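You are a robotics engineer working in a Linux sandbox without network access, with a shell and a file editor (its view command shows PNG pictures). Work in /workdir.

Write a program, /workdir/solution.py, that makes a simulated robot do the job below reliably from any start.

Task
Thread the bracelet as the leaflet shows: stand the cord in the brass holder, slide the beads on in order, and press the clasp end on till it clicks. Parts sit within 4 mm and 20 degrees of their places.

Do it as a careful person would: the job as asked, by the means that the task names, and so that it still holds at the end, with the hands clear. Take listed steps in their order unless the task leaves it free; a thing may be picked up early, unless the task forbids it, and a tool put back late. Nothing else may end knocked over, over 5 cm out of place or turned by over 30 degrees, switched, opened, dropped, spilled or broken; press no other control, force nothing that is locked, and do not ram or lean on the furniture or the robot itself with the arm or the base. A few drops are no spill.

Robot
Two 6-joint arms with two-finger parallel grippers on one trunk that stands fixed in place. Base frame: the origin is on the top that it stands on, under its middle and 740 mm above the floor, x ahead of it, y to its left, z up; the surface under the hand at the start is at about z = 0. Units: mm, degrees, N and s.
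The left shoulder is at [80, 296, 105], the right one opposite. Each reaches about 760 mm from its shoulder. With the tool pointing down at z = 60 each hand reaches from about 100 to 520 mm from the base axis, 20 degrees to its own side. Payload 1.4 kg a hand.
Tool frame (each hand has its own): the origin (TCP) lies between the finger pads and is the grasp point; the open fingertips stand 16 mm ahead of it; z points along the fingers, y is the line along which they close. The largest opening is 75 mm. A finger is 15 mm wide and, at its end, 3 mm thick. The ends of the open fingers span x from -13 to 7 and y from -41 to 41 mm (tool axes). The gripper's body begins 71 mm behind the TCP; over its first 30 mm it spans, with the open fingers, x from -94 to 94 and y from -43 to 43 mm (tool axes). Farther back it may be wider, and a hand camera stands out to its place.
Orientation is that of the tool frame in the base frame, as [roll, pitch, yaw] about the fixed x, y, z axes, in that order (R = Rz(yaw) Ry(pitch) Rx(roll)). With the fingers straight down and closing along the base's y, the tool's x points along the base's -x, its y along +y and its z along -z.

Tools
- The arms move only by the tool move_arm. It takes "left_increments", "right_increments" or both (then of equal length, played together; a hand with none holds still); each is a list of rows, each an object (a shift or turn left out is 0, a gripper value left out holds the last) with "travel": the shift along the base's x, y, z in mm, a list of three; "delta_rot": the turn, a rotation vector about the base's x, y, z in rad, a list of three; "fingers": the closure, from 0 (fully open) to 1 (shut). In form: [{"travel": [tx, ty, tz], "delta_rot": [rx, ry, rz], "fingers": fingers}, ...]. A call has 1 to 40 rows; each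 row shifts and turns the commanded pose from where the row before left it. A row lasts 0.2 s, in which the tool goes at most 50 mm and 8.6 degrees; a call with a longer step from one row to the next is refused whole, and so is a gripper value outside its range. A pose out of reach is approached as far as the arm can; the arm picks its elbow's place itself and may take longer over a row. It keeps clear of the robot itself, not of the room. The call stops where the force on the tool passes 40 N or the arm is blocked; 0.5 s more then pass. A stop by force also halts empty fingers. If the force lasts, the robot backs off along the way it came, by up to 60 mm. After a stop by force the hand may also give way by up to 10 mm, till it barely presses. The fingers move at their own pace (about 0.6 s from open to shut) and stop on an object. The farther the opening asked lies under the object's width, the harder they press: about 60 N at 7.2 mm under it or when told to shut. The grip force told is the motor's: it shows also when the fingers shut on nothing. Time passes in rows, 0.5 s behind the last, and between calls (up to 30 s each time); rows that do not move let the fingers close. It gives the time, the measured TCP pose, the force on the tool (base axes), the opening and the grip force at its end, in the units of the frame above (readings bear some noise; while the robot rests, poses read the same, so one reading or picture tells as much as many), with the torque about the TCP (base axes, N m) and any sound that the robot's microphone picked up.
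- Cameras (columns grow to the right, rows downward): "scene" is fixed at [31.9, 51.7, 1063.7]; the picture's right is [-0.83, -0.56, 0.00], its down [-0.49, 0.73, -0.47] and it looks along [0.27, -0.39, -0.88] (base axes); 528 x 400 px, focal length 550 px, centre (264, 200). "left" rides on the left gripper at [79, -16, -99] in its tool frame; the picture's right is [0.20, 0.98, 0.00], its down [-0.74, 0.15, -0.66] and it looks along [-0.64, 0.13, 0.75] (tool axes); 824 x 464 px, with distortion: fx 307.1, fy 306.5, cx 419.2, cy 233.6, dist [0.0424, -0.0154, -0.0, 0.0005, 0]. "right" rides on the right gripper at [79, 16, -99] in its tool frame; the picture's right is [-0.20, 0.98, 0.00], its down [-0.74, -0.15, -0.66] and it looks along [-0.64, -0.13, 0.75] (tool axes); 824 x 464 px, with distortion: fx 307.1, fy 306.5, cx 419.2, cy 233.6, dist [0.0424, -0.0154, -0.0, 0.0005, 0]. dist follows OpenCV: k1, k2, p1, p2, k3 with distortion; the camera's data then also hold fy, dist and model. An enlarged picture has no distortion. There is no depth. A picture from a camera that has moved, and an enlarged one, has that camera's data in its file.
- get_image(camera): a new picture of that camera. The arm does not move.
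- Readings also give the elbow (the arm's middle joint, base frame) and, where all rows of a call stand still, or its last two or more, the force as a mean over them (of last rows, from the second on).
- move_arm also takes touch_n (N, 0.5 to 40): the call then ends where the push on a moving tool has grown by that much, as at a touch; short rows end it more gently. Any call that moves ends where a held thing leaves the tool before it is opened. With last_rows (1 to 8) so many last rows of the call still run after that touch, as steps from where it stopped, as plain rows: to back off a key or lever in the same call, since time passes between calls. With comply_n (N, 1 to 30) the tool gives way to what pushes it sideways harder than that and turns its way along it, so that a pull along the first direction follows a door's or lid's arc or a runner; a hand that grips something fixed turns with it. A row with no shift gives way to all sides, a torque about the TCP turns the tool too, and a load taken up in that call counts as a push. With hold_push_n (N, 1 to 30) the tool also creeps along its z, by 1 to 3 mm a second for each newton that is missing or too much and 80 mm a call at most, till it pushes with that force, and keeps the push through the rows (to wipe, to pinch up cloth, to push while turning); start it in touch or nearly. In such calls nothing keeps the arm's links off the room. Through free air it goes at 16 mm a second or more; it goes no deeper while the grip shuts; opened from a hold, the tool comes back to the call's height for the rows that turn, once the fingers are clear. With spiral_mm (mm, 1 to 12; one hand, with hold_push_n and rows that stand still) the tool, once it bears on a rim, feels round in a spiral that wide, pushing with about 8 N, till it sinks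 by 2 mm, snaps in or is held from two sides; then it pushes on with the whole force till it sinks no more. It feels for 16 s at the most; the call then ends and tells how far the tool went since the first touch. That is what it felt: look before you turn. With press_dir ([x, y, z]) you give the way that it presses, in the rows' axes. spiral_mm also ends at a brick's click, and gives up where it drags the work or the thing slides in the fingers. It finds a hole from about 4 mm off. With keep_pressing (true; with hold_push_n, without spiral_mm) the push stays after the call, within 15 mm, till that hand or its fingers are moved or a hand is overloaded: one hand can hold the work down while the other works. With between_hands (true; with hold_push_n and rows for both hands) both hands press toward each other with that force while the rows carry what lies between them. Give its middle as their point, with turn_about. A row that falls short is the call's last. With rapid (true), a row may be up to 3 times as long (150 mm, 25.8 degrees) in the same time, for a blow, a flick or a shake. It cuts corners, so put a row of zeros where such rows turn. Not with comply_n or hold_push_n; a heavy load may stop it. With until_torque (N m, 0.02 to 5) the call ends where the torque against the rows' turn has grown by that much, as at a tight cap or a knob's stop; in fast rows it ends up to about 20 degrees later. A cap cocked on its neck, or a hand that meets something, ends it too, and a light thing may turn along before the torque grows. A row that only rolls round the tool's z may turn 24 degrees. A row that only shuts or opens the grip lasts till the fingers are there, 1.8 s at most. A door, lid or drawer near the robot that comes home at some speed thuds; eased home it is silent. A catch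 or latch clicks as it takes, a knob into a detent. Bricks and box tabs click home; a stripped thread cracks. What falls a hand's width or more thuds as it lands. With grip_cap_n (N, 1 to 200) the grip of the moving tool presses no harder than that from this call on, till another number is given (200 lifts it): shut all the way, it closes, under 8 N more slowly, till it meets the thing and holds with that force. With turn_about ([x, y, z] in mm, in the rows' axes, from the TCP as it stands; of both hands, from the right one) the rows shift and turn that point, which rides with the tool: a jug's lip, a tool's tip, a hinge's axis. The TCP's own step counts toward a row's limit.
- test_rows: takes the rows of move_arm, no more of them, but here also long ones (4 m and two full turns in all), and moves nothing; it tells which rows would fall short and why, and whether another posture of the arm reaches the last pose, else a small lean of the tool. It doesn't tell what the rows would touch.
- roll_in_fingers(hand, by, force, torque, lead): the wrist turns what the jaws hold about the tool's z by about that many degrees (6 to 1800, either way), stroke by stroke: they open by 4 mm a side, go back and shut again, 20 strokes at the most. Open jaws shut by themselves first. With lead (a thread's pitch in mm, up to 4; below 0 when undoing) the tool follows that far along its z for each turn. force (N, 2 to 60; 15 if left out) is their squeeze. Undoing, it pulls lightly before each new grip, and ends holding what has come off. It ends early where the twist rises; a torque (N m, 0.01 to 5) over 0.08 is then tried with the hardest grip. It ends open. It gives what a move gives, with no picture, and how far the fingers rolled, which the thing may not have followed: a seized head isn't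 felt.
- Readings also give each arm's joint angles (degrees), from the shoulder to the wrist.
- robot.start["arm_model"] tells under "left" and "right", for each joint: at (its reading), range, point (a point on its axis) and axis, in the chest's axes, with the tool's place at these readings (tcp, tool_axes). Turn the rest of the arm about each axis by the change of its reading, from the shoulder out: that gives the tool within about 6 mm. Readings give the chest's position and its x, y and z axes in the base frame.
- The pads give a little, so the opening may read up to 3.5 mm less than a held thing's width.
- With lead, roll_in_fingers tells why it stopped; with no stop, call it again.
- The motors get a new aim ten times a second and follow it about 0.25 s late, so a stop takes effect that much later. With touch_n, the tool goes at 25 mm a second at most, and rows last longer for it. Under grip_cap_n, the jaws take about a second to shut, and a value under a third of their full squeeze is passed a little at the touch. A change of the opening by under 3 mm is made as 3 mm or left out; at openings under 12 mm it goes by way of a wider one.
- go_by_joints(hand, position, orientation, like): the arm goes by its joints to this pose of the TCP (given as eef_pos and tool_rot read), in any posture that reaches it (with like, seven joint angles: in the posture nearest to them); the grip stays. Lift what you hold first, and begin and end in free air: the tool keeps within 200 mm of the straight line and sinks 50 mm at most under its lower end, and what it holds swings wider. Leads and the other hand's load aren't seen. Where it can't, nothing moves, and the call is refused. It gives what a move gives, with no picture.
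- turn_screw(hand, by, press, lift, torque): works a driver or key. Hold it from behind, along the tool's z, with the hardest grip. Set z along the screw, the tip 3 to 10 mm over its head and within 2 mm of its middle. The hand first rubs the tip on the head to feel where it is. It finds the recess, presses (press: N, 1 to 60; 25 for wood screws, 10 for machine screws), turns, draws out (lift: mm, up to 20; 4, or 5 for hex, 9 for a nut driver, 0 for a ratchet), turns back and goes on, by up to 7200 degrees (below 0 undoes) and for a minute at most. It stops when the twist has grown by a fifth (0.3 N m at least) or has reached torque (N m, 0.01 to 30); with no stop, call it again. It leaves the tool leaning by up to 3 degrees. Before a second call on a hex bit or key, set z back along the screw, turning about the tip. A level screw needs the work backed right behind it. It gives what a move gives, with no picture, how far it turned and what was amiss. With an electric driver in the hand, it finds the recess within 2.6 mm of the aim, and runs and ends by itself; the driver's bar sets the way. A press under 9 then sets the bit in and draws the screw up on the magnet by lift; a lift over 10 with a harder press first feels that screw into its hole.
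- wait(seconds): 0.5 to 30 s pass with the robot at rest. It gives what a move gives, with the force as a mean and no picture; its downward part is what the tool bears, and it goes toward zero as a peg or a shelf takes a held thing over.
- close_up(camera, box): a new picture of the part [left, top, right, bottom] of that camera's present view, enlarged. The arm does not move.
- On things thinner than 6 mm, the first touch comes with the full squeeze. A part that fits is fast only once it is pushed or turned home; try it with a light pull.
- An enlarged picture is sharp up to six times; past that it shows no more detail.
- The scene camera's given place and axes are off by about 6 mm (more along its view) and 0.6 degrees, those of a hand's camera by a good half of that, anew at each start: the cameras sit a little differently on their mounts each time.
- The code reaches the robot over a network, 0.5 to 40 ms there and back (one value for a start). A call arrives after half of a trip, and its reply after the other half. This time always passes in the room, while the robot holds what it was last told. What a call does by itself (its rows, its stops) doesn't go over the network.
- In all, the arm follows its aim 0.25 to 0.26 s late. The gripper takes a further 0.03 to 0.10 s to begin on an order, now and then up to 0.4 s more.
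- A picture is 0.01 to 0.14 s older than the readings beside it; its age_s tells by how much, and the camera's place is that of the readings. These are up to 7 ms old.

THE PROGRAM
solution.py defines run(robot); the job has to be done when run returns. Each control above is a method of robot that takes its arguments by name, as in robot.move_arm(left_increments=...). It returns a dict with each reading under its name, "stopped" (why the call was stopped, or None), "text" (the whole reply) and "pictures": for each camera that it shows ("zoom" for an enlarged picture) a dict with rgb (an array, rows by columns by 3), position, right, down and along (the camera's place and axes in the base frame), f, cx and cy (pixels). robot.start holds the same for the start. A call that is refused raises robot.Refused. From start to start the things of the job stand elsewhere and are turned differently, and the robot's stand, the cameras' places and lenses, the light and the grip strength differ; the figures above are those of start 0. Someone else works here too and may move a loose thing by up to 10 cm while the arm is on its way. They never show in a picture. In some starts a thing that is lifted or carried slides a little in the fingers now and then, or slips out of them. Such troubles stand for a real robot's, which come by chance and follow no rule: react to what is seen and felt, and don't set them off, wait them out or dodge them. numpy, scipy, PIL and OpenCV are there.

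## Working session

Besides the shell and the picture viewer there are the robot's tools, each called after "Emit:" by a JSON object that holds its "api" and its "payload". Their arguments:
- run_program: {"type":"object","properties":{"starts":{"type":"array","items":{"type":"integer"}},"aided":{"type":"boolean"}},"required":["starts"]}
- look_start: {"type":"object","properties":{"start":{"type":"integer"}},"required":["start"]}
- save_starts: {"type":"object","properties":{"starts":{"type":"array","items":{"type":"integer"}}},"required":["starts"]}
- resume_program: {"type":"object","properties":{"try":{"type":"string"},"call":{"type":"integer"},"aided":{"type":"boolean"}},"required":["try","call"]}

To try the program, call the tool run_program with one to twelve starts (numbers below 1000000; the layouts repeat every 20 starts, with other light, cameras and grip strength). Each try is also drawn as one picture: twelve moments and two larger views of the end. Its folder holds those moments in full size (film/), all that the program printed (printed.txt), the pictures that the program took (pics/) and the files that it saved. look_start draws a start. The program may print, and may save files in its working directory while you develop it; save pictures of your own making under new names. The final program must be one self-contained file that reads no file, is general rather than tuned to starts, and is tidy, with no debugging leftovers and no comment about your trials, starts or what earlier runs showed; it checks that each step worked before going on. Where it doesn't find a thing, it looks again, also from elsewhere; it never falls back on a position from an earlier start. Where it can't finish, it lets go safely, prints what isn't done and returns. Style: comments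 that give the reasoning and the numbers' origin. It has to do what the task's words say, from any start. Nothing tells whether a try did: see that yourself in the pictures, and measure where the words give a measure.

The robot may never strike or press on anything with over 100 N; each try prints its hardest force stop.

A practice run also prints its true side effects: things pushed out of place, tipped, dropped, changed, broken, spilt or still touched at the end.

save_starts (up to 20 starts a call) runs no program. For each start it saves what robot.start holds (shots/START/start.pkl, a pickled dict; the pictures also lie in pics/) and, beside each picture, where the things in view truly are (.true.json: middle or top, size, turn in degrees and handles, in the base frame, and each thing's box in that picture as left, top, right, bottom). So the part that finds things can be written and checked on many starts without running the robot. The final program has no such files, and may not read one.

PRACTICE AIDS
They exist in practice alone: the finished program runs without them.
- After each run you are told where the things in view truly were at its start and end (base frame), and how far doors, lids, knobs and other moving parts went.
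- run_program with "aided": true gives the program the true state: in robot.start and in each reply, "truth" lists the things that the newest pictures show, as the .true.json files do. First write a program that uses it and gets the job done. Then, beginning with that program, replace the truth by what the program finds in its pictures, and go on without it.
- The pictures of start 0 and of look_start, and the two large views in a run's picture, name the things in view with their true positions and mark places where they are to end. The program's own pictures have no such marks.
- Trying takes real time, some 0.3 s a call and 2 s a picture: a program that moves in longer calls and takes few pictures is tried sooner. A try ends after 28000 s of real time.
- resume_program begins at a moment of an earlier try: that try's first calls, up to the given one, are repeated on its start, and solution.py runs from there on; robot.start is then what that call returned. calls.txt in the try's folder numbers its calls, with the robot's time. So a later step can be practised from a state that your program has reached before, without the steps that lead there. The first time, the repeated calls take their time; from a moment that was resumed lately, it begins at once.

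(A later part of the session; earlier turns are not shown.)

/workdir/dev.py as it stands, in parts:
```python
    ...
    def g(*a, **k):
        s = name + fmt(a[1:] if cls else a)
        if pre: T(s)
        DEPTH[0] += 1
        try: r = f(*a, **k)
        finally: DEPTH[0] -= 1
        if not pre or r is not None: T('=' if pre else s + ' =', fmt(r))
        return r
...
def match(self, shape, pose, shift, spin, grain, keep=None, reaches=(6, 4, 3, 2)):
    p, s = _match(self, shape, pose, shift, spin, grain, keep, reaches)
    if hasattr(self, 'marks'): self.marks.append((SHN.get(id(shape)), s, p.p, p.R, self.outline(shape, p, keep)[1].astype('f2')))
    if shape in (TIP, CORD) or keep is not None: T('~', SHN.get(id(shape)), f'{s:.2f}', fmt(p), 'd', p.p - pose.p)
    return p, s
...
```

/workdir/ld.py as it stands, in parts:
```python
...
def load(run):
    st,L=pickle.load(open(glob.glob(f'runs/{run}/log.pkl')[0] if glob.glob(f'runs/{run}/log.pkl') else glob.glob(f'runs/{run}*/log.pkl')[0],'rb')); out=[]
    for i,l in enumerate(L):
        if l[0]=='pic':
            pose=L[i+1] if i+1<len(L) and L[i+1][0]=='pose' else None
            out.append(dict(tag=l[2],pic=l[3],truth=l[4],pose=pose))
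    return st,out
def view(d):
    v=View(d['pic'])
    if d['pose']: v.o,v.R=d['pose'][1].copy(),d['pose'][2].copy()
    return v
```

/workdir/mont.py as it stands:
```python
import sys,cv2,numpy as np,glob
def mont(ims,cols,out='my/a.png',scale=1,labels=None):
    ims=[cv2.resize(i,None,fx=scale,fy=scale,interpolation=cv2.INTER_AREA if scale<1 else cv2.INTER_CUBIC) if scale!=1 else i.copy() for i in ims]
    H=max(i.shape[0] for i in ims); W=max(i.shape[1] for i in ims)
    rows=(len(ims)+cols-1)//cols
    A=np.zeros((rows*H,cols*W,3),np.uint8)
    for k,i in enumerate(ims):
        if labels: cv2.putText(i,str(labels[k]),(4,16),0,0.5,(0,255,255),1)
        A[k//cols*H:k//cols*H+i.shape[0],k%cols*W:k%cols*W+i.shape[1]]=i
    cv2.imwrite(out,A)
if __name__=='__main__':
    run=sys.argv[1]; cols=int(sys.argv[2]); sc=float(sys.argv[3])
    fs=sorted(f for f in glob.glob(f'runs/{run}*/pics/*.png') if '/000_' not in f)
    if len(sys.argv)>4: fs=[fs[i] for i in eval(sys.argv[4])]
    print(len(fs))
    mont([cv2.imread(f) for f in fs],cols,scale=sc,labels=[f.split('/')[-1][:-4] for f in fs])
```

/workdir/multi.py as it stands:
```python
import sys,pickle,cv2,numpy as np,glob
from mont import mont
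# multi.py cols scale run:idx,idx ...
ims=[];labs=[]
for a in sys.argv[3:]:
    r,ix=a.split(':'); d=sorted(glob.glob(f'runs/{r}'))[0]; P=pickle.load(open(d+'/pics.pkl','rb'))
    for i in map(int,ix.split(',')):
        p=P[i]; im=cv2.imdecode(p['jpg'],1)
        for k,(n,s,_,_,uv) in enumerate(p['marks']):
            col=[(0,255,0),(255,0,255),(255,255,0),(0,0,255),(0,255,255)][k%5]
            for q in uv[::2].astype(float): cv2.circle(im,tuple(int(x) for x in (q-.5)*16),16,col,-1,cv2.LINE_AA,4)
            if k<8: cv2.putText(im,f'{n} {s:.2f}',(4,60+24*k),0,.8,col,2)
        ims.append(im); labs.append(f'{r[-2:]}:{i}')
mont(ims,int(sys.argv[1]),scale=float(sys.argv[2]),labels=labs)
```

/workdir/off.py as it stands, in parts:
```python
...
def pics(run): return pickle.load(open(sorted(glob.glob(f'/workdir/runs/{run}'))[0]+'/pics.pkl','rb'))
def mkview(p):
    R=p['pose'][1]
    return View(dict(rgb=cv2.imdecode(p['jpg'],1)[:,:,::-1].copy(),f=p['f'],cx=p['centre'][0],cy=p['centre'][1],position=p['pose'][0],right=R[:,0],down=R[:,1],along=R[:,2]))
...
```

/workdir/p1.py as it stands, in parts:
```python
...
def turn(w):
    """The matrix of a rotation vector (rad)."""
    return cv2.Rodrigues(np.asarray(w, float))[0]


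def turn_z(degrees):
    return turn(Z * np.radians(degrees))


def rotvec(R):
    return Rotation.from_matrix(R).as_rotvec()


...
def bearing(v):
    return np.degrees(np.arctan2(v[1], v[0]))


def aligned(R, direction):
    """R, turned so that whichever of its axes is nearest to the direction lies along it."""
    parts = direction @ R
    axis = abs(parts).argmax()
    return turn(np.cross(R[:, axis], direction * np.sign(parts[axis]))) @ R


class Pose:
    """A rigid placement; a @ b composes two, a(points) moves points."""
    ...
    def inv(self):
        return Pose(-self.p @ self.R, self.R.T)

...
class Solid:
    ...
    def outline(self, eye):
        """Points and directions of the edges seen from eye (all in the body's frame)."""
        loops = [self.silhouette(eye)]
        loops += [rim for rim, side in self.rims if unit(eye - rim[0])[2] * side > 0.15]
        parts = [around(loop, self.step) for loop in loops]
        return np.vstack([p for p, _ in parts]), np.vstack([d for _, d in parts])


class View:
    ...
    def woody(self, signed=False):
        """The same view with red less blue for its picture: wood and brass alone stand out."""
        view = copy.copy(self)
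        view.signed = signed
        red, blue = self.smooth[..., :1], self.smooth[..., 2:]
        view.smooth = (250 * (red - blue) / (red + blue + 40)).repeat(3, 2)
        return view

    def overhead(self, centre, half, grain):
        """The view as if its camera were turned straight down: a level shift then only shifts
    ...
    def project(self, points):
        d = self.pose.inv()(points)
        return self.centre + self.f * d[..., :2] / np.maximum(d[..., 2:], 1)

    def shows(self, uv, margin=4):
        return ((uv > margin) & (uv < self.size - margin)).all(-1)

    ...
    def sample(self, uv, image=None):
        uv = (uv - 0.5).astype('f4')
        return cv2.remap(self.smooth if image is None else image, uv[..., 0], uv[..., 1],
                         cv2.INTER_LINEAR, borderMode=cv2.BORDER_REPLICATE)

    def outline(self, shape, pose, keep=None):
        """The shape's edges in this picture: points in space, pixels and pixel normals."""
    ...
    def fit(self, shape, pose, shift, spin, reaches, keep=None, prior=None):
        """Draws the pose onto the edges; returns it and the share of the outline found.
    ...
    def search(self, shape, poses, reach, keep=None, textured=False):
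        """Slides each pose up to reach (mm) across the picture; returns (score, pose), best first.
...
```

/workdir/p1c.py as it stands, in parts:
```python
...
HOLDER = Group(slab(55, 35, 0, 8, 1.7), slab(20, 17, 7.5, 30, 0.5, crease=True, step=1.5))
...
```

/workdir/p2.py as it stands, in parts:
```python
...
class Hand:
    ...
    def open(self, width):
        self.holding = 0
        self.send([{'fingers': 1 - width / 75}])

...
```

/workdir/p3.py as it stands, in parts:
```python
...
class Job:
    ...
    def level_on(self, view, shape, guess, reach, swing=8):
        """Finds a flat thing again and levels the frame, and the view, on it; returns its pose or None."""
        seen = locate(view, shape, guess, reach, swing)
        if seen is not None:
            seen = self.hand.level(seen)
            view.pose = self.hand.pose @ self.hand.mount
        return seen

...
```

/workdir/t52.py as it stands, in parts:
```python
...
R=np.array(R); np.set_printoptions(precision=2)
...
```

View /workdir/my/a.png

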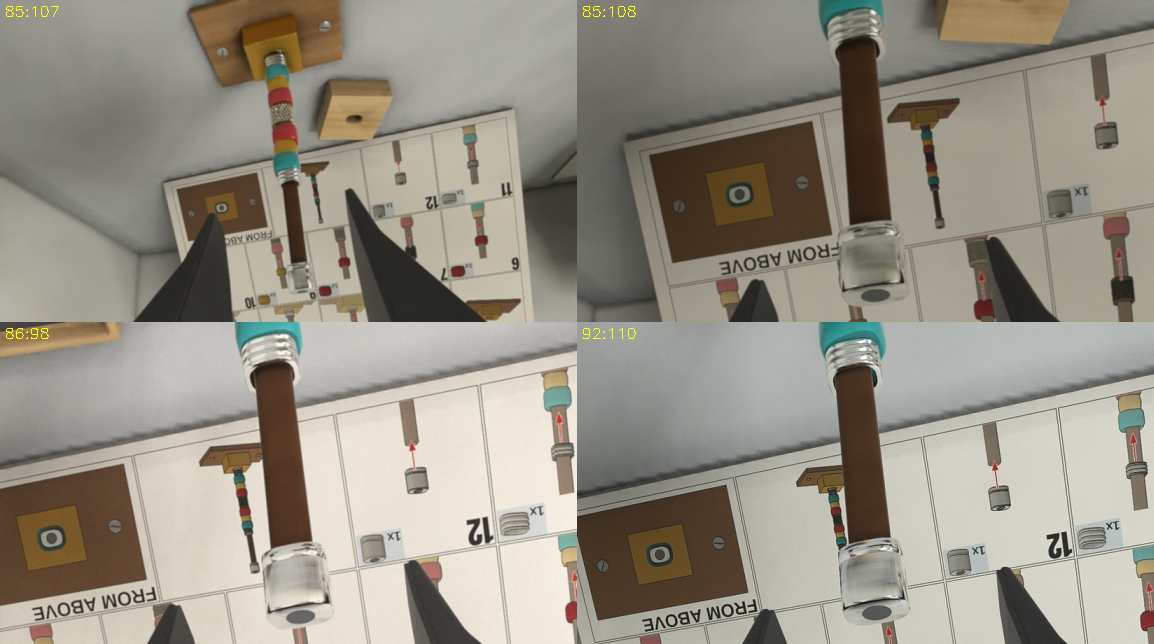

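```bash
cd /workdir; cat > t56.py <<'E'
from off import *
D=[]
for d in sorted(glob.glob('runs/0[23]*_start*/pics.pkl')):
    if d[5:8]<'026': continue
    P=pickle.load(open(d,'rb')); last=None
    st=[i for i,p in enumerate(P) if 'top' in p]
    ix=[(i,P[i]['tip']) for i in st]
    if len(st)>=2 and st[-1]-st[-2]==2: ix.append((st[-1]-1,P[st[-1]]['tip']))
    for i,tip in ix:
        v=mkview(P[i]); tip=Pose(*tip)
        offs=np.arange(-26,26.1,0.5); band=tip.p-np.arange(17,58,4)[:,None,None]*Z+offs[:,None]*tip.R[:,0]
        D.append((d[5:-9],i,v.sample(v.project(band))))
pickle.dump(D,open('my/t56.pkl','wb')); print(len(D))
E
python t56.py; cat > t57.py <<'E'
import pickle,numpy as np
from scipy.ndimage import gaussian_filter1d as g, maximum_filter1d as mx, uniform_filter1d as uf
D=pickle.load(open('my/t56.pkl','rb')); offs=np.arange(-20,20.1,0.5)
def brown(S): return np.median((S[...,0]-S[...,2])/(S[...,0]+S[...,2]+40),0)
def old(S): return g(brown(S)[12:-12],7)
def edges(S,k):
    e=np.linalg.norm(g(np.log(S+10),1.5,axis=1,order=1),axis=2); e=np.median(e/(e+0.03),0)
    return g(brown(S),7)[12:-12]+k*np.minimum(e[2:-22],e[22:-2])
def dark(S,k):
    b=np.median(np.log(S.sum(2)+30),0); c=uf(b,16)
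    fl=np.minimum(uf(b,4)[:-24-4+4],uf(b,4)[24:]) 
    return g(brown(S),7)[12:-12]+k*(np.minimum(np.roll(uf(b,4),14),np.roll(uf(b,4),-14))-c)[12:-12].clip(-1,0.4)
for name,f in [('old',old)]+[(f'e{k}',lambda S,k=k:edges(S,k)) for k in (.2,.4,.8)]+[(f'd{k}',lambda S,k=k:dark(S,k)) for k in (.3,.8)]:
    M=[];dv=[]
    for n,i,S in D:
        s=f(S); b=s.argmax(); M.append(s[b]-s[abs(offs-offs[b])>7].max()); o=offs[old(S).argmax()]; dv.append(abs(offs[b]-o))
    M=np.array(M);dv=np.array(dv); print(name,'margins',np.sort(M)[:6].round(2),'med',np.median(M).round(2),'dev',np.sort(dv)[-6:],[D[j][:2] for j in np.argsort(dv)[-3:]],[D[j][:2] for j in np.argsort(M)[:2]])
E
python t57.py
```

```text
632
old margins [0.   0.01 0.03 0.12 0.12 0.12] med 0.13 dev [0. 0. 0. 0. 0. 0.] [('035_start99', 97), ('035_start99', 99), ('035_start99', 98)] [('032_start67', 89), ('034_start87', 87)]
e0.2 margins [0.13 0.13 0.16 0.16 0.16 0.17] med 0.25 dev [ 0.5  0.5  0.5  0.5  2.  15. ] [('027_start29', 96), ('034_start87', 87), ('032_start67', 89)] [('034_start87', 87), ('032_start67', 89)]
e0.4 margins [0.17 0.17 0.17 0.17 0.17 0.18] med 0.35 dev [ 0.5  0.5  0.5  0.5  2.  15. ] [('034_start83', 67), ('034_start87', 87), ('032_start67', 89)] [('035_start85', 30), ('035_start85', 95)]
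e0.8 margins [0.18 0.18 0.18 0.18 0.19 0.19] med 0.55 dev [ 0.5  0.5  0.5  0.5  2.  15. ] [('033_start70', 39), ('034_start87', 87), ('032_start67', 89)] [('035_start85', 95), ('035_start85', 30)]
d0.3 margins [0.02 0.09 0.09 0.2  0.2  0.2 ] med 0.28 dev [ 0.  0.  0.  0.  1. 14.] [('032_start68', 67), ('034_start87', 87), ('032_start67', 89)] [('032_start65', 110), ('032_start67', 89)]
d0.8 margins [0.02 0.22 0.23 0.23 0.23 0.24] med 0.44 dev [ 0.  0.  0.  0.  1. 14.] [('032_start68', 67), ('034_start87', 87), ('032_start67', 89)] [('032_start65', 110), ('029_start34', 94)]
```

```bash
cd /workdir; awk '/stand_cord/{f=1} /learn_tip/{exit} f' runs/035_start92/trace.txt | grep -E "creep|AIM|lower|CORD|cord_lean|HOLDER|camera_err" | cut -c1-150 | tail -n +4| head -75
```

```text
    creep [-2.  -2.  -7.1] -> [0.4 0.3 0.6] in 4 
  level_on(v13,HOLDER,<[368.4 -89.   -0. ] y-87 t0.0>,50) = <[376.7 -98.5  -0. ] y-88 t0.0>
  level_on(v14,HOLDER,<[376.7 -98.5  -0. ] y-88 t0.0>,12,0) = <[ 380.9 -100.1   -0. ] y-88 t0.0>
  ~ CORD 0.65 <[375.7 -98.7  44.8] y-88 t0.9> d [-0.   0.  -0.3]
  creep [ 5.2 -1.4 -7.8] -> [ 0.1 -0.2  0.2] in 6 
  level_on(v15,HOLDER,<[ 380.9 -100.1   -0. ] y-88 t0.0>,12,0) = <[ 379.8 -100.     0. ] y-88 t0.0>
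  ~ CORD 0.67 <[ 379.5 -100.4   35.1] y-88 t0.4> d [ 0.1  0.2 -0.3]
  creep [ 0.2  0.5 -4.6] -> [-0.  -0.1  0.5] in 10 
  lower(15.02) = 3.80
  AIM 0.0 got 0.0 MISS
  level_on(v16,HOLDER,<[ 379.8 -100.     0. ] y-88 t0.0>,12,0) = None
  ~ CORD 0.73 <[380.3 -98.3  47.2] y-88 t0.1> d [-0.1  0.2 -0.1]
  creep [ -2.   -1.7 -10.2] -> [ 0.5  0.4 -0.5] in 6 
  level_on(v17,HOLDER,<[ 379.8 -100.     0. ] y-88 t0.0>,12,0) = <[381.3 -98.7   0. ] y-88 t0.0>
  ~ CORD 0.71 <[ 378.1 -100.4   36.8] y-88 t0.3> d [0.1 0.2 0. ]
  creep [ 1.8  1.6 -6.3] -> [ 0.3 -0.2 -0.3] in 10 
  lower(15.84) = 3.10
  AIM -1.4 got -1.7 MISS
  level_on(v18,HOLDER,<[381.3 -98.7   0. ] y-88 t0.0>,12,0) = None
  ~ CORD 0.69 <[380.4 -99.2  47.8] y-88 t0.2> d [ 0.   0.1 -0.1]
  creep [  2.3   0.5 -10.8] -> [ 0.5 -0.6  2.5] in 10 
  level_on(v19,HOLDER,<[381.3 -98.7   0. ] y-88 t0.0>,12,0) = <[383.4 -98.4  -0. ] y-88 t0.0>
  ~ CORD 0.66 <[382.7 -98.   34.5] y-88 t0.2> d [ 0.1 -0.1  0. ]
  creep [ 2.1 -0.4 -4. ] -> [-0.2 -0.3  0.3] in 6 
  lower(15.21) = 1.60
  AIM 1.4 got 1.6 MISS
  level_on(v20,HOLDER,<[383.4 -98.4  -0. ] y-88 t0.0>,12,0) = None
  ~ CORD 0.74 <[383.  -99.1  47.8] y-88 t0.3> d [-0.1  0.1 -0.2]
  creep [  0.    0.8 -10.8] -> [-0.3  0.1  0.5] in 7 
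  level_on(v21,HOLDER,<[383.4 -98.4  -0. ] y-88 t0.0>,12,0) = <[385.4 -98.9   0. ] y-88 t0.0>
  ~ CORD 0.65 <[383.3 -98.7  35.6] y-89 t0.3> d [0.2 0.2 0.1]
  creep [ 1.7 -0.2 -5.1] -> [-0.2 -0.1  1.2] in 11 
  lower(14.28) = 2.00
  AIM -0.4 got -0.2 MISS
  level_on(v22,HOLDER,<[385.4 -98.9   0. ] y-88 t0.0>,12,0) = None
  ~ CORD 0.71 <[384.9 -98.6  46.6] y-88 t0.2> d [-0.1  0.  -0. ]
  creep [ 2.9 -0.3 -9.6] -> [-0.  -0.4 -0.3] in 7 
  level_on(v23,HOLDER,<[385.4 -98.9   0. ] y-88 t0.0>,12,0) = None
  ~ CORD 0.71 <[387.2 -98.8  38. ] y-88 t0.6> d [ 0.  0. -0.]
  creep [ 0.6  0.  -7.5] -> [0.3 0.  1. ] in 8 
  lower(14.52) = 0.60
  AIM 2.4 got 2.1 MISS
  level_on(v24,HOLDER,<[385.4 -98.9   0. ] y-88 t0.0>,12,0) = None
  ~ CORD 0.72 <[384.8 -99.2  44.7] y-88 t0.3> d [-0.2  0.  -0.2]
  creep [-1.9  0.2 -7.7] -> [0.3 0.2 0.9] in 11 
  level_on(v25,HOLDER,<[385.4 -98.9   0. ] y-88 t0.0>,12,0) = None
  ~ CORD 0.72 <[381.9 -99.6  36.2] y-88 t0.7> d [-0.1  0.  -0. ]
  creep [ 0.9  0.6 -5.7] -> [0.  0.  0.5] in 18 
  lower(15.04) = 3.00
  AIM -2.6 got -2.7 MISS
  level_on(v26,HOLDER,<[385.4 -98.9   0. ] y-88 t0.0>,12,0) = None
  ~ CORD 0.65 <[384.6 -98.6  43.2] y-88 t0.4> d [ 0.   0.2 -0.1]
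  creep [ 1.5 -0.3 -6.2] -> [0.1 0.3 0.5] in 5 
  level_on(v27,HOLDER,<[385.4 -98.9   0. ] y-88 t0.0>,12,0) = None
  ~ CORD 0.71 <[385.5 -99.1  37.4] y-88 t0.7> d [-0.   0.1 -0.1]
  creep [ 0.6  0.2 -6.9] -> [ 0.3 -0.1 -0.1] in 7 
  lower(15.64) = 3.40
  AIM 0.6 got 0.3 MISS
  level_on(v28,HOLDER,<[385.4 -98.9   0. ] y-88 t0.0>,12,0) = None
  ~ CORD 0.74 <[385.  -99.2  45.2] y-89 t0.3> d [0.  0.2 0.1]
  creep [-0.8  0.2 -8.2] -> [0.3 0.2 0.1] in 7 
  level_on(v29,HOLDER,<[385.4 -98.9   0. ] y-88 t0.0>,12,0) = <[386.6 -98.7  -0. ] y-88 t0.0>
  ~ CORD 0.68 <[383.8 -99.6  36.2] y-88 t0.2> d [0.1 0.2 0. ]
  creep [ 1.7  0.9 -5.7] -> [-0.1  0.4  0.6] in 23 
  lower(14.88) = 2.70
  AIM -1.2 got -1.2 MISS
  level_on(v30,HOLDER,<[386.6 -98.7  -0. ] y-88 t0.0>,12,0) = None
  ~ CORD 0.70 <[386.1 -98.6  47.1] y-88 t0.4> d [-0.1  0.1 -0. ]
  creep [  3.7   0.1 -10.1] -> [-0.6 -0.4 -0.1] in 10 
  level_on(v31,HOLDER,<[386.6 -98.7  -0. ] y-88 t0.0>,12,0) = None
  ~ CORD 0.76 <[389.4 -98.3  38.2] y-89 t0.5> d [-0.2  0.1 -0.2]
  creep [ 0.4 -0.2 -7.7] -> [-0.4 -0.1  0.9] in 11 
  lower(14.60) = 0.50
  AIM 3.2 got 3.6 MISS
  level_on(v32,HOLDER,<[386.6 -98.7  -0. ] y-88 t0.0>,12,0) = None
```

```bash
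cd /workdir; python multi.py 3 0.62 '035_start92:13,14,15,16,19,23,31,33' '032_start67:89'; awk '/stand_cord/{f=1} /learn_tip/{exit} f' runs/035_start92/trace.txt | grep -E "cord_lean|~frame" | tr '\n' ' ' | tr -s ' ' | cut -c1-900; grep camera_error runs/035_start92/trace.txt; awk '/stand_cord/{f=1} /learn_tip/{exit} f' runs/035_start92/trace.txt | grep -A9 'level_on(v32' | grep -E "creep|AIM|lower|CORD|HOLDER"| cut -c1-150; grep -B3 -A6 "see_shaft(v89" runs/032_start67/trace.txt | cut -c1-140
```

```text
 cord_lean() = 29 ~frame [-0.4 -0.8 -0. ] -1.5 cord_lean() = 31 ~frame [-0.4 -0.7 -0. ] -2.1 cord_lean() = 31 ~frame [-0.5 -0.9 -0. ] -2.2 ~frame [-0.4 -1. -0. ] -2.5 ~frame [-0.2 -0.7 -0. ] 0.4 ~frame [ 0.1 -1.4 -0. ] 1.3 ~frame [ 0.1 -1.3 -0. ] 1.0 ~frame [ 0.2 -1.9 -0. ] 0.7 ~frame [ 0.3 -2.7 -0. ] 1.3 ~frame [ 0.3 -3.2 -0. ] 0.9 ~frame [ 0.4 -3.7 -0. ] 0.9 
  camera_error((v1,v3,v5)) = [-6.8 -0.9  3.4]
  level_on(v32,HOLDER,<[386.6 -98.7  -0. ] y-88 t0.0>,12,0) = None
  ~ CORD 0.71 <[385.7 -99.2  42.5] y-88 t0.4> d [-0.1  0.  -0.1]
  creep [-2.2  0.4 -5.5] -> [ 0.3 -0.4  0.4] in 8 
  level_on(v33,HOLDER,<[386.6 -98.7  -0. ] y-88 t0.0>,12,0) = None
  ~ CORD 0.78 <[382.1 -98.7  37.4] y-88 t0.5> d [-0.1  0.   0. ]
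  creep [ 1.4 -0.1 -6.9] -> [0.  0.3 0.7] in 11 
close_clasp()
    .656 t688.8 n8 [74.6  1.  10.6] -> [371.7, -205.2, 223.8] F [-1.9, 0.2, -1.9] w 50.5  
  go(<[ 374.9 -202.6  228.9] y-178 t28.0>) = None
  see_shaft(v89) = [ 0.1 -2.   0. ]
  creep [ 3.8  0.8 -6.6] -> [0.9 0.1 0.2] in 5 
  press([ 2.2  0.  12.3])
    .663 t694.8 n2 [0. 0. 0.] -> [374.5, -202.9, 217.3] F [0.31, 0.48, 0.32] w 13.8  
    .664 t696.0 n3 [-5.2 -1.3 -8.3] -> [374.2, -202.9, 216.9] F [0.69, 0.41, 2.14] w 13.8  
    .665 t697.1 n3 [-4.4 -1.1 -6.6] -> [374.1, -203.0, 216.5] F [-0.72, -0.24, 3.94] w 13.8  
    .666 t698.2 n3 [-4.4 -1.1 -6.3] -> [374.0, -203.1, 216.2] F [-0.4, -0.08, 6.33] w 13.8  
```

View /workdir/my/a.png

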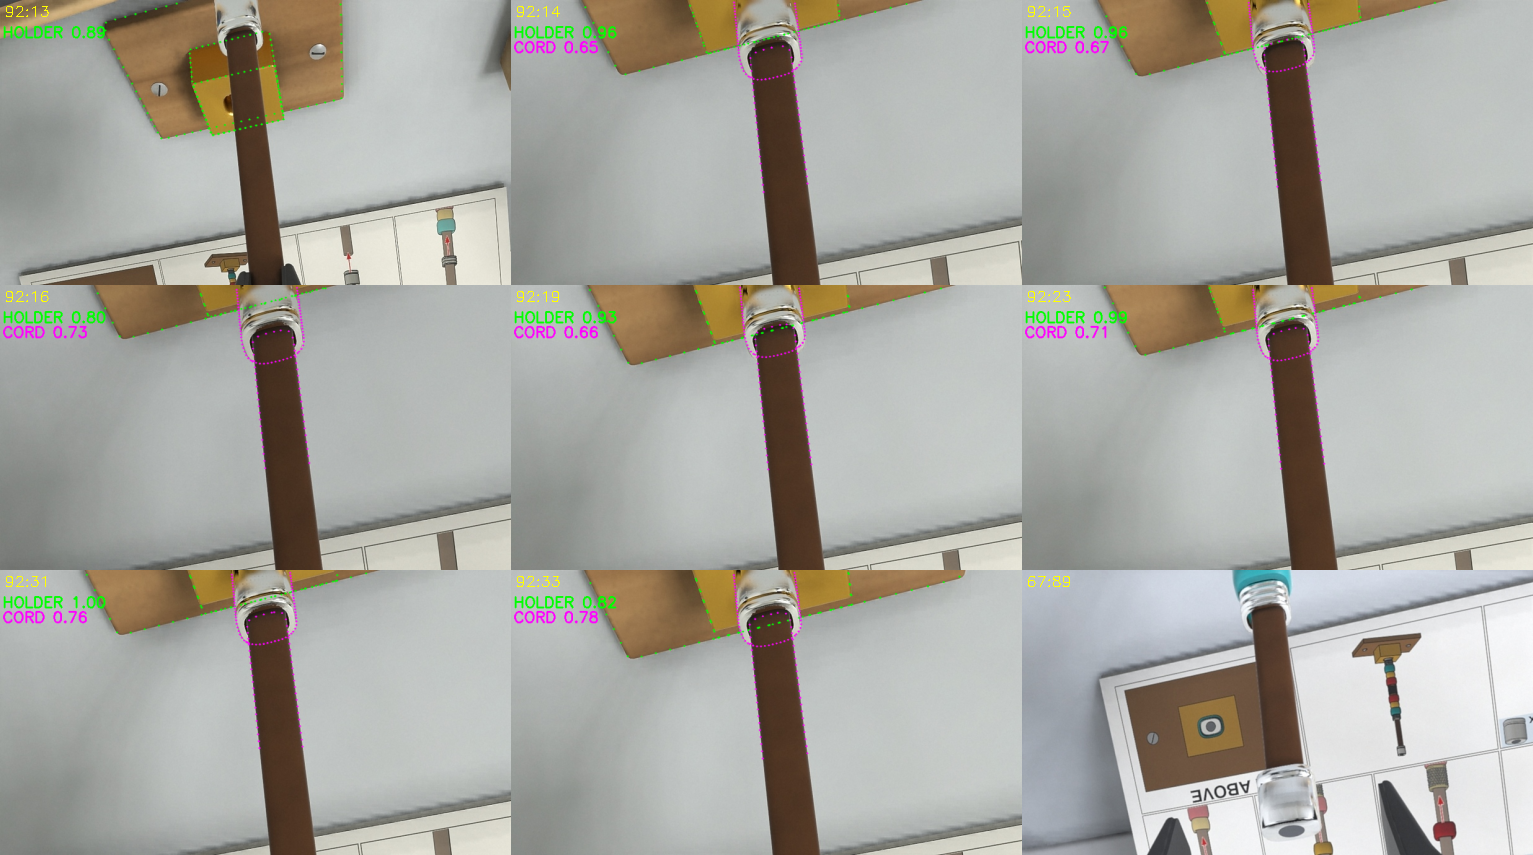

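```bash
cd /workdir; cat > socket.sh <<'E'
for d in $1; do [ -f $d/trace.txt ] || continue
awk -v n=${d#runs/} '/_error/{e=$0; sub(/.*= /,"",e)} /stand_cord/{f=1} /learn_tip/{exit} f&&/cord_lean/{l=$NF} f&&/HOLDER.*12,0/{t++; if($NF=="None")m++} f&&/AIM/{s=s" "$4} f&&/~frame/{fr=$0; sub(/.*\[ */,"",fr); split(fr,a," "); if(g==1){f0=a[2];g=2}; f1=a[2]} f&&/go\(/&&0{} f&&/w [89]\./&&g==0&&/ 0\. +24\.| 0\.,? 24\./{g=1} END{printf "%2d %s cam%s none %d/%d tilt %s>%s miss:%s\n",l,n,e,m,t,f0,f1,s}' $d/trace.txt; done | sort -n
E
bash socket.sh 'runs/02[79]_* runs/03[2-5]_*' | awk '{print}' | cut -c1-120
```

```text
15 027_start29 cam[ 3.2  1.3 -6. ] none 0/2 tilt -4.8>-3.7 miss:
15 027_start40 cam[-2.  -0.4  1.7] none 0/2 tilt -1.1>-0.8 miss:
15 027_start55 cam[1.7 3.6 1.2] none 0/2 tilt -0.8>-0.7 miss:
15 027_start59 cam[-0.2  0.9 -0.1] none 0/2 tilt -1.>-0.9 miss:
15 029_start50 cam[-2.3 -0.6 -2.5] none 0/2 tilt 2.4>3. miss:
15 029_start63 cam[-0.2  5.2 -1.8] none 0/2 tilt -0.7>-0.5 miss:
15 032_start60 cam[0.2 1.4 0.9] none 0/2 tilt -1.>-0.9 miss:
15 032_start75 cam[-0.3 -0.9  5.9] none 0/2 tilt -0.9>-0.8 miss:
15 032_start77 cam[ 0.1 -1.3  5.2] none 0/2 tilt 1.9>1.9 miss:
15 033_start69 cam[-0.8  2.3  0.7] none 0/2 tilt -3.9>-3.5 miss:
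15 033_start70 cam[-1.5  0.3  1.5] none 0/6 tilt 2.5>3.2 miss: -0.4 0.8
15 033_start71 cam[ 1.9 -2.  -2.9] none 0/2 tilt 1.7>1.7 miss:
15 033_start73 cam[ 2.3  0.  -1.1] none 0/2 tilt 1.4>1.6 miss:
15 033_start78 cam[-6.6 -6.   6.3] none 0/0 tilt >0.8 miss:
15 033_start79 cam[ 1.7 -0.7 -2.7] none 0/4 tilt -0.7>-0.7 miss: 0.3
15 034_start78 cam[10.   1.9 -1.7] none 0/2 tilt 0.6>0.9 miss:
15 034_start80 cam[-0.5  1.5 -0.9] none 0/2 tilt -1.5>-1.1 miss:
15 034_start83 cam[ 6.8  7.  -4.6] none 0/4 tilt -0.3>-0.1 miss: -0.2
15 034_start89 cam[ 1.4  3.9 -0.9] none 0/2 tilt -4.3>-3.9 miss:
15 034_start90 cam[-2.9 -5.  -1.9] none 0/2 tilt 2.7>3.1 miss:
15 035_start91 cam[-0.9 -1.5  1.6] none 0/2 tilt 1.7>1.8 miss:
15 035_start93 cam[ 1.5 -0.4 -0. ] none 0/4 tilt 0.5>1.5 miss: 0.0
15 035_start95 cam[-7.1 -0.9 -0.4] none 0/2 tilt -0.9>-0.8 miss:
15 035_start97 cam[ 1.2 -1.6 -2.3] none 0/2 tilt 2.2>2.2 miss:
15 035_start98 cam[-3.6 -2.9  5.4] none 0/6 tilt 1.1>1.2 miss: -0.1 1.3
15 035_start99 cam[ 0.5 -2.3  3.6] none 0/2 tilt -1.>-0.9 miss:
17 029_start56 cam[-0.9  3.9  3. ] none 0/2 tilt 2.>2. miss:
17 032_start67 cam[ 0.1  1.8 -0.3] none 0/2 tilt -1.7>-1.1 miss:
17 032_start68 cam[ 1.1 -0.7  0.2] none 0/2 tilt -1.>-0.8 miss:
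17 033_start76 cam[ 1.   3.3 -0.6] none 0/2 tilt 2.>2.1 miss:
17 034_start87 cam[ 1.9 -1.9  3.3] none 0/2 tilt -1.9>-1.3 miss:
17 034_start88 cam[1.4 1.9 3.9] none 0/2 tilt -0.7>-0.5 miss:
17 035_start96 cam[-3.5  1.8 11. ] none 0/2 tilt 2.2>2.2 miss:
21 032_start65 cam[ 3.6 -1.  -1.5] none 0/2 tilt -3.2>-3.3 miss:
21 033_start66 cam[ 2.7  0.8 -1.3] none 0/2 tilt -0.3>0.1 miss:
21 034_start85 cam[-0.3 -0.7  0.8] none 0/2 tilt -3.4>-3.1 miss:
21 035_start85 cam[-0.3 -0.7  0.8] none 0/2 tilt -3.4>-3.1 miss:
23 027_start26 cam[3.4 2.5 0.4] none 0/2 tilt -0.6>-0.1 miss:
23 029_start26 cam[3.4 2.5 0.4] none 0/2 tilt -0.6>-0.2 miss:
23 029_start42 cam[0.3 2.2 3.6] none 0/2 tilt -2.>-2.1 miss:
23 034_start82 cam[ 2.   1.1 -1.4] none 0/2 tilt -1.7>-1.9 miss:
23 034_start86 cam[-2.1 -1.3 -4.1] none 0/2 tilt -0.6>-0.3 miss:
23 035_start102 cam[ 2.2  1.9 -6. ] none 0/2 tilt -1.7>-1.8 miss:
23 035_start86 cam[-2.1 -1.3 -4.1] none 0/2 tilt -0.6>-0.3 miss:
25 027_start34 cam[ 3.3 -3.  -3.8] none 0/6 tilt -3.1>-3.2 miss: 0.1 -1.1
25 027_start41 cam[ 3.4  1.8 -0.6] none 0/2 tilt 0.1>0.2 miss:
25 029_start34 cam[ 3.7 -3.2 -5.2] none 0/2 tilt -3.1>-3.2 miss:
25 032_start61 cam[ 3.1 -0.6 -0.8] none 0/2 tilt 0.4>0.4 miss:
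25 034_start81 cam[ 4.9  2.9 -4.9] none 0/10 tilt -0.1>0.1 miss: -0.1 1.7 -1.1 -2.3
27 033_start74 cam[0.7 5.3 3.8] none 0/4 tilt -3.7>-7.1 miss: 0.1
27 035_start94 cam[ 3.9 -1.5 -2.3] none 0/2 tilt -3.2>-4.1 miss:
31 027_start44 cam[-2.9  1.3  0.5] none 0/4 tilt -0.9>-2.2 miss: 0.0
31 032_start72 cam[-1.8  2.1  2.5] none 0/2 tilt -0.7>-0.3 miss:
31 033_start64 cam[0.9 1.2 4.4] none 0/2 tilt -0.6>-0.5 miss:
31 034_start84 cam[-0.2 -2.1  8.6] none 0/2 tilt -0.6>-0.6 miss:
31 035_start92 cam[-6.8 -0.9  3.4] none 14/20 tilt -0.7>-3.7 miss: 0.0 -1.7 1.6 -0.2 2.1 -2.7 0.3 -1.2 3.6
```

```bash
cd /workdir; cat > t58.py <<'E'
from off import *
import sys,re
def loc(view, shape, guess, reach, spin):
    wood = view.woody()
    top = wood.overhead(guess.p + 10 * Z, 110 + reach, 0.7)
    for score, pose in top.search(shape, [guess], reach)[:1]:
        pose, share = wood.match(shape, pose, 3, spin, 1)
        in_view = view.shows(view.project(pose(shape.outline(pose.inv()(view.pose.p))[0]))).mean()
        return view.fit(shape, pose, 2.5, spin, (3, 2, 2))[0], score, share, in_view
    return None,0,0,0
run=sys.argv[1]; P=pics(run)
ix=[i for i,p in enumerate(P) if any(m[0]=='CORD' for m in p['marks'])]
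# hand orientation as read: undo the frame tilts logged in the trace
T=open(sorted(glob.glob('runs/'+run))[0]+'/trace.txt').read().split('\n'); tilt={}; cur=(np.zeros(3),0); 
pend=None
for l in T:
    m=re.search(r'~frame \[(.*)\] (\S+)',l)
    if m: pend=(np.array(m[1].split(),float),float(m[2]))
    m=re.search(r'level_on\(v(\d+)',l)
    if m:
        tilt[int(m[1])]=cur
        if pend: cur=pend; pend=None
base=tilt[ix[0]]; m0=[m for m in P[ix[0]-1]['marks'] if m[0]=='HOLDER'][0]
h0=[l for l in T if f'level_on(v{ix[0]-1},' in l][0]; H=Pose(np.array(re.findall(r'<\[(.*?)\]',h0)[-1].split(),float),turn_z(bearing(m0[3][:,0])))
for spin in (0.4,0.05):
  print('spin',spin); G=H
  for i in ix:
    p=P[i]; hand=Pose(*p['hand']); fix=turn(np.radians(base[0]))@turn(np.radians(tilt[i][0])).T
    hand2=Pose(hand.p+(base[1]-tilt[i][1])*Z,fix@hand.R); v=mkview(p); v.pose=hand2@Pose(*p['mount'])
    h,sc,sh,iv=loc(v,HOLDER,G,12,spin)
    c=[m for m in p['marks'] if m[0]=='CORD'][0]
    print(i,h.p+30*h.R[:,2],np.degrees(rotvec(aligned(h.R,Z)@h.R.T))[:2],f'{sc:.2f} {sh:.2f} {iv:.2f}','hand',hand2.p, 'pitch',f'{np.degrees(np.arcsin(hand2.R[0,2])):.1f}')
E
python t58.py 035_start92
```

```text
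spin 0.4
14 [ 379.1 -101.    28.9] [ 0.4 -0.8] 0.28 0.96 0.35 hand [368.9 -99.9 167.7] pitch 31.6
15 [ 378.  -100.7   29. ] [0.2 0.2] 0.27 0.96 0.35 hand [ 373.5 -101.2  160.1] pitch 31.6
16 [378.9 -99.5  29.6] [ 0.2 -0.1] 0.14 0.79 0.26 hand [375.2 -98.3 170.6] pitch 31.0
17 [378.7 -99.7  29.3] [ 0.4 -1.2] 0.27 0.98 0.38 hand [ 372.8 -100.   161.9] pitch 30.6
18 [ 379.2 -100.6   30.9] [ 0.2 -0.9] 0.18 0.86 0.30 hand [375.6 -98.9 171.6] pitch 30.2
19 [377.3 -99.6  28.9] [0.2 0.2] 0.25 0.86 0.36 hand [377.1 -97.9 159.1] pitch 30.0
20 [ 377.3 -100.2   29.4] [0.1 0.1] 0.16 0.95 0.23 hand [377.8 -98.9 171.2] pitch 29.5
21 [ 377.6 -100.3   28.9] [0.2 0.2] 0.25 0.81 0.36 hand [377.9 -98.3 160.6] pitch 29.2
22 [ 378.  -100.9   29.3] [0.  0.1] 0.18 0.91 0.25 hand [380.1 -98.4 170.7] pitch 28.9
23 [ 377.7 -100.7   29.1] [0.1 0.1] 0.24 1.00 0.31 hand [383.2 -98.1 162.2] pitch 28.5
24 [377.3 -99.6  28.8] [0.1 0.2] 0.18 0.77 0.25 hand [380.4 -98.8 168.7] pitch 28.7
25 [ 377.7 -100.5   29.2] [0.1 0.2] 0.26 0.95 0.38 hand [378.6 -98.9 160.6] pitch 28.3
26 [ 377.9 -101.    29.5] [0.1 0.2] 0.19 0.87 0.27 hand [380.6 -98.6 169. ] pitch 28.8
27 [ 378.2 -100.7   29.3] [0.1 0.2] 0.24 1.00 0.32 hand [381.8 -98.7 163. ] pitch 28.7
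28 [ 377.5 -100.2   29.6] [0.1 0.2] 0.17 0.80 0.25 hand [380.8 -99.  169.3] pitch 28.7
29 [ 377.5 -100.2   28.8] [0.2 0.2] 0.25 0.98 0.35 hand [378.5 -99.6 161.6] pitch 28.9
30 [ 377.5 -100.2   29.2] [0.1 0.1] 0.15 1.00 0.22 hand [381.  -98.1 171.2] pitch 28.6
31 [ 377.  -100.3   29.3] [0.  0.1] 0.20 0.97 0.28 hand [384.3 -97.7 162.1] pitch 28.7
32 [377.4 -99.9  29.4] [0.1 0.1] 0.23 0.99 0.30 hand [381.6 -98.6 166.5] pitch 28.2
33 [376.7 -99.2  29.7] [-0.   0.2] 0.26 0.94 0.37 hand [378.4 -98.3 161.5] pitch 28.1
spin 0.05
14 [ 378.5 -101.    29.2] [ 0. -0.] 0.28 0.96 0.35 hand [368.9 -99.9 167.7] pitch 31.6
15 [ 377.7 -100.7   29.3] [0. 0.] 0.27 0.96 0.35 hand [ 373.5 -101.2  160.1] pitch 31.6
16 [379.  -99.4  29.4] [ 0. -0.] 0.14 0.68 0.25 hand [375.2 -98.3 170.6] pitch 31.0
17 [378.1 -99.6  29.5] [-0. -0.] 0.27 0.98 0.37 hand [ 372.8 -100.   161.9] pitch 30.6
18 [ 379.1 -100.5   30.8] [0. 0.] 0.18 0.72 0.30 hand [375.6 -98.9 171.6] pitch 30.2
19 [377.4 -99.5  29.1] [ 0. -0.] 0.25 0.87 0.36 hand [377.1 -97.9 159.1] pitch 30.0
20 [ 377.5 -100.1   29.3] [0. 0.] 0.16 0.95 0.24 hand [377.8 -98.9 171.2] pitch 29.5
21 [ 377.5 -100.2   29. ] [0. 0.] 0.25 0.83 0.36 hand [377.9 -98.3 160.6] pitch 29.2
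22 [ 378.3 -100.8   29. ] [0. 0.] 0.18 0.89 0.25 hand [380.1 -98.4 170.7] pitch 28.9
23 [ 377.8 -100.7   29. ] [0.1 0. ] 0.24 1.00 0.31 hand [383.2 -98.1 162.2] pitch 28.5
24 [377.4 -99.5  28.5] [0. 0.] 0.18 0.77 0.26 hand [380.4 -98.8 168.7] pitch 28.7
25 [ 377.6 -100.4   29.2] [0. 0.] 0.26 0.95 0.38 hand [378.6 -98.9 160.6] pitch 28.3
26 [ 378.1 -101.    29.4] [0. 0.] 0.19 0.91 0.28 hand [380.6 -98.6 169. ] pitch 28.8
27 [ 378.2 -100.6   29.3] [0.1 0. ] 0.24 1.00 0.32 hand [381.8 -98.7 163. ] pitch 28.7
28 [ 377.6 -100.1   29.5] [0. 0.] 0.17 0.79 0.27 hand [380.8 -99.  169.3] pitch 28.7
29 [ 377.2 -100.1   29. ] [0. 0.] 0.25 0.98 0.35 hand [378.5 -99.6 161.6] pitch 28.9
30 [ 377.7 -100.1   29.2] [0. 0.] 0.15 1.00 0.23 hand [381.  -98.1 171.2] pitch 28.6
31 [ 377.2 -100.3   28.9] [0. 0.] 0.20 0.97 0.28 hand [384.3 -97.7 162.1] pitch 28.7
32 [377.5 -99.9  29.1] [0. 0.] 0.23 0.99 0.30 hand [381.6 -98.6 166.5] pitch 28.2
33 [376.6 -99.1  29.6] [0. 0.] 0.26 0.94 0.37 hand [378.4 -98.3 161.5] pitch 28.1
```

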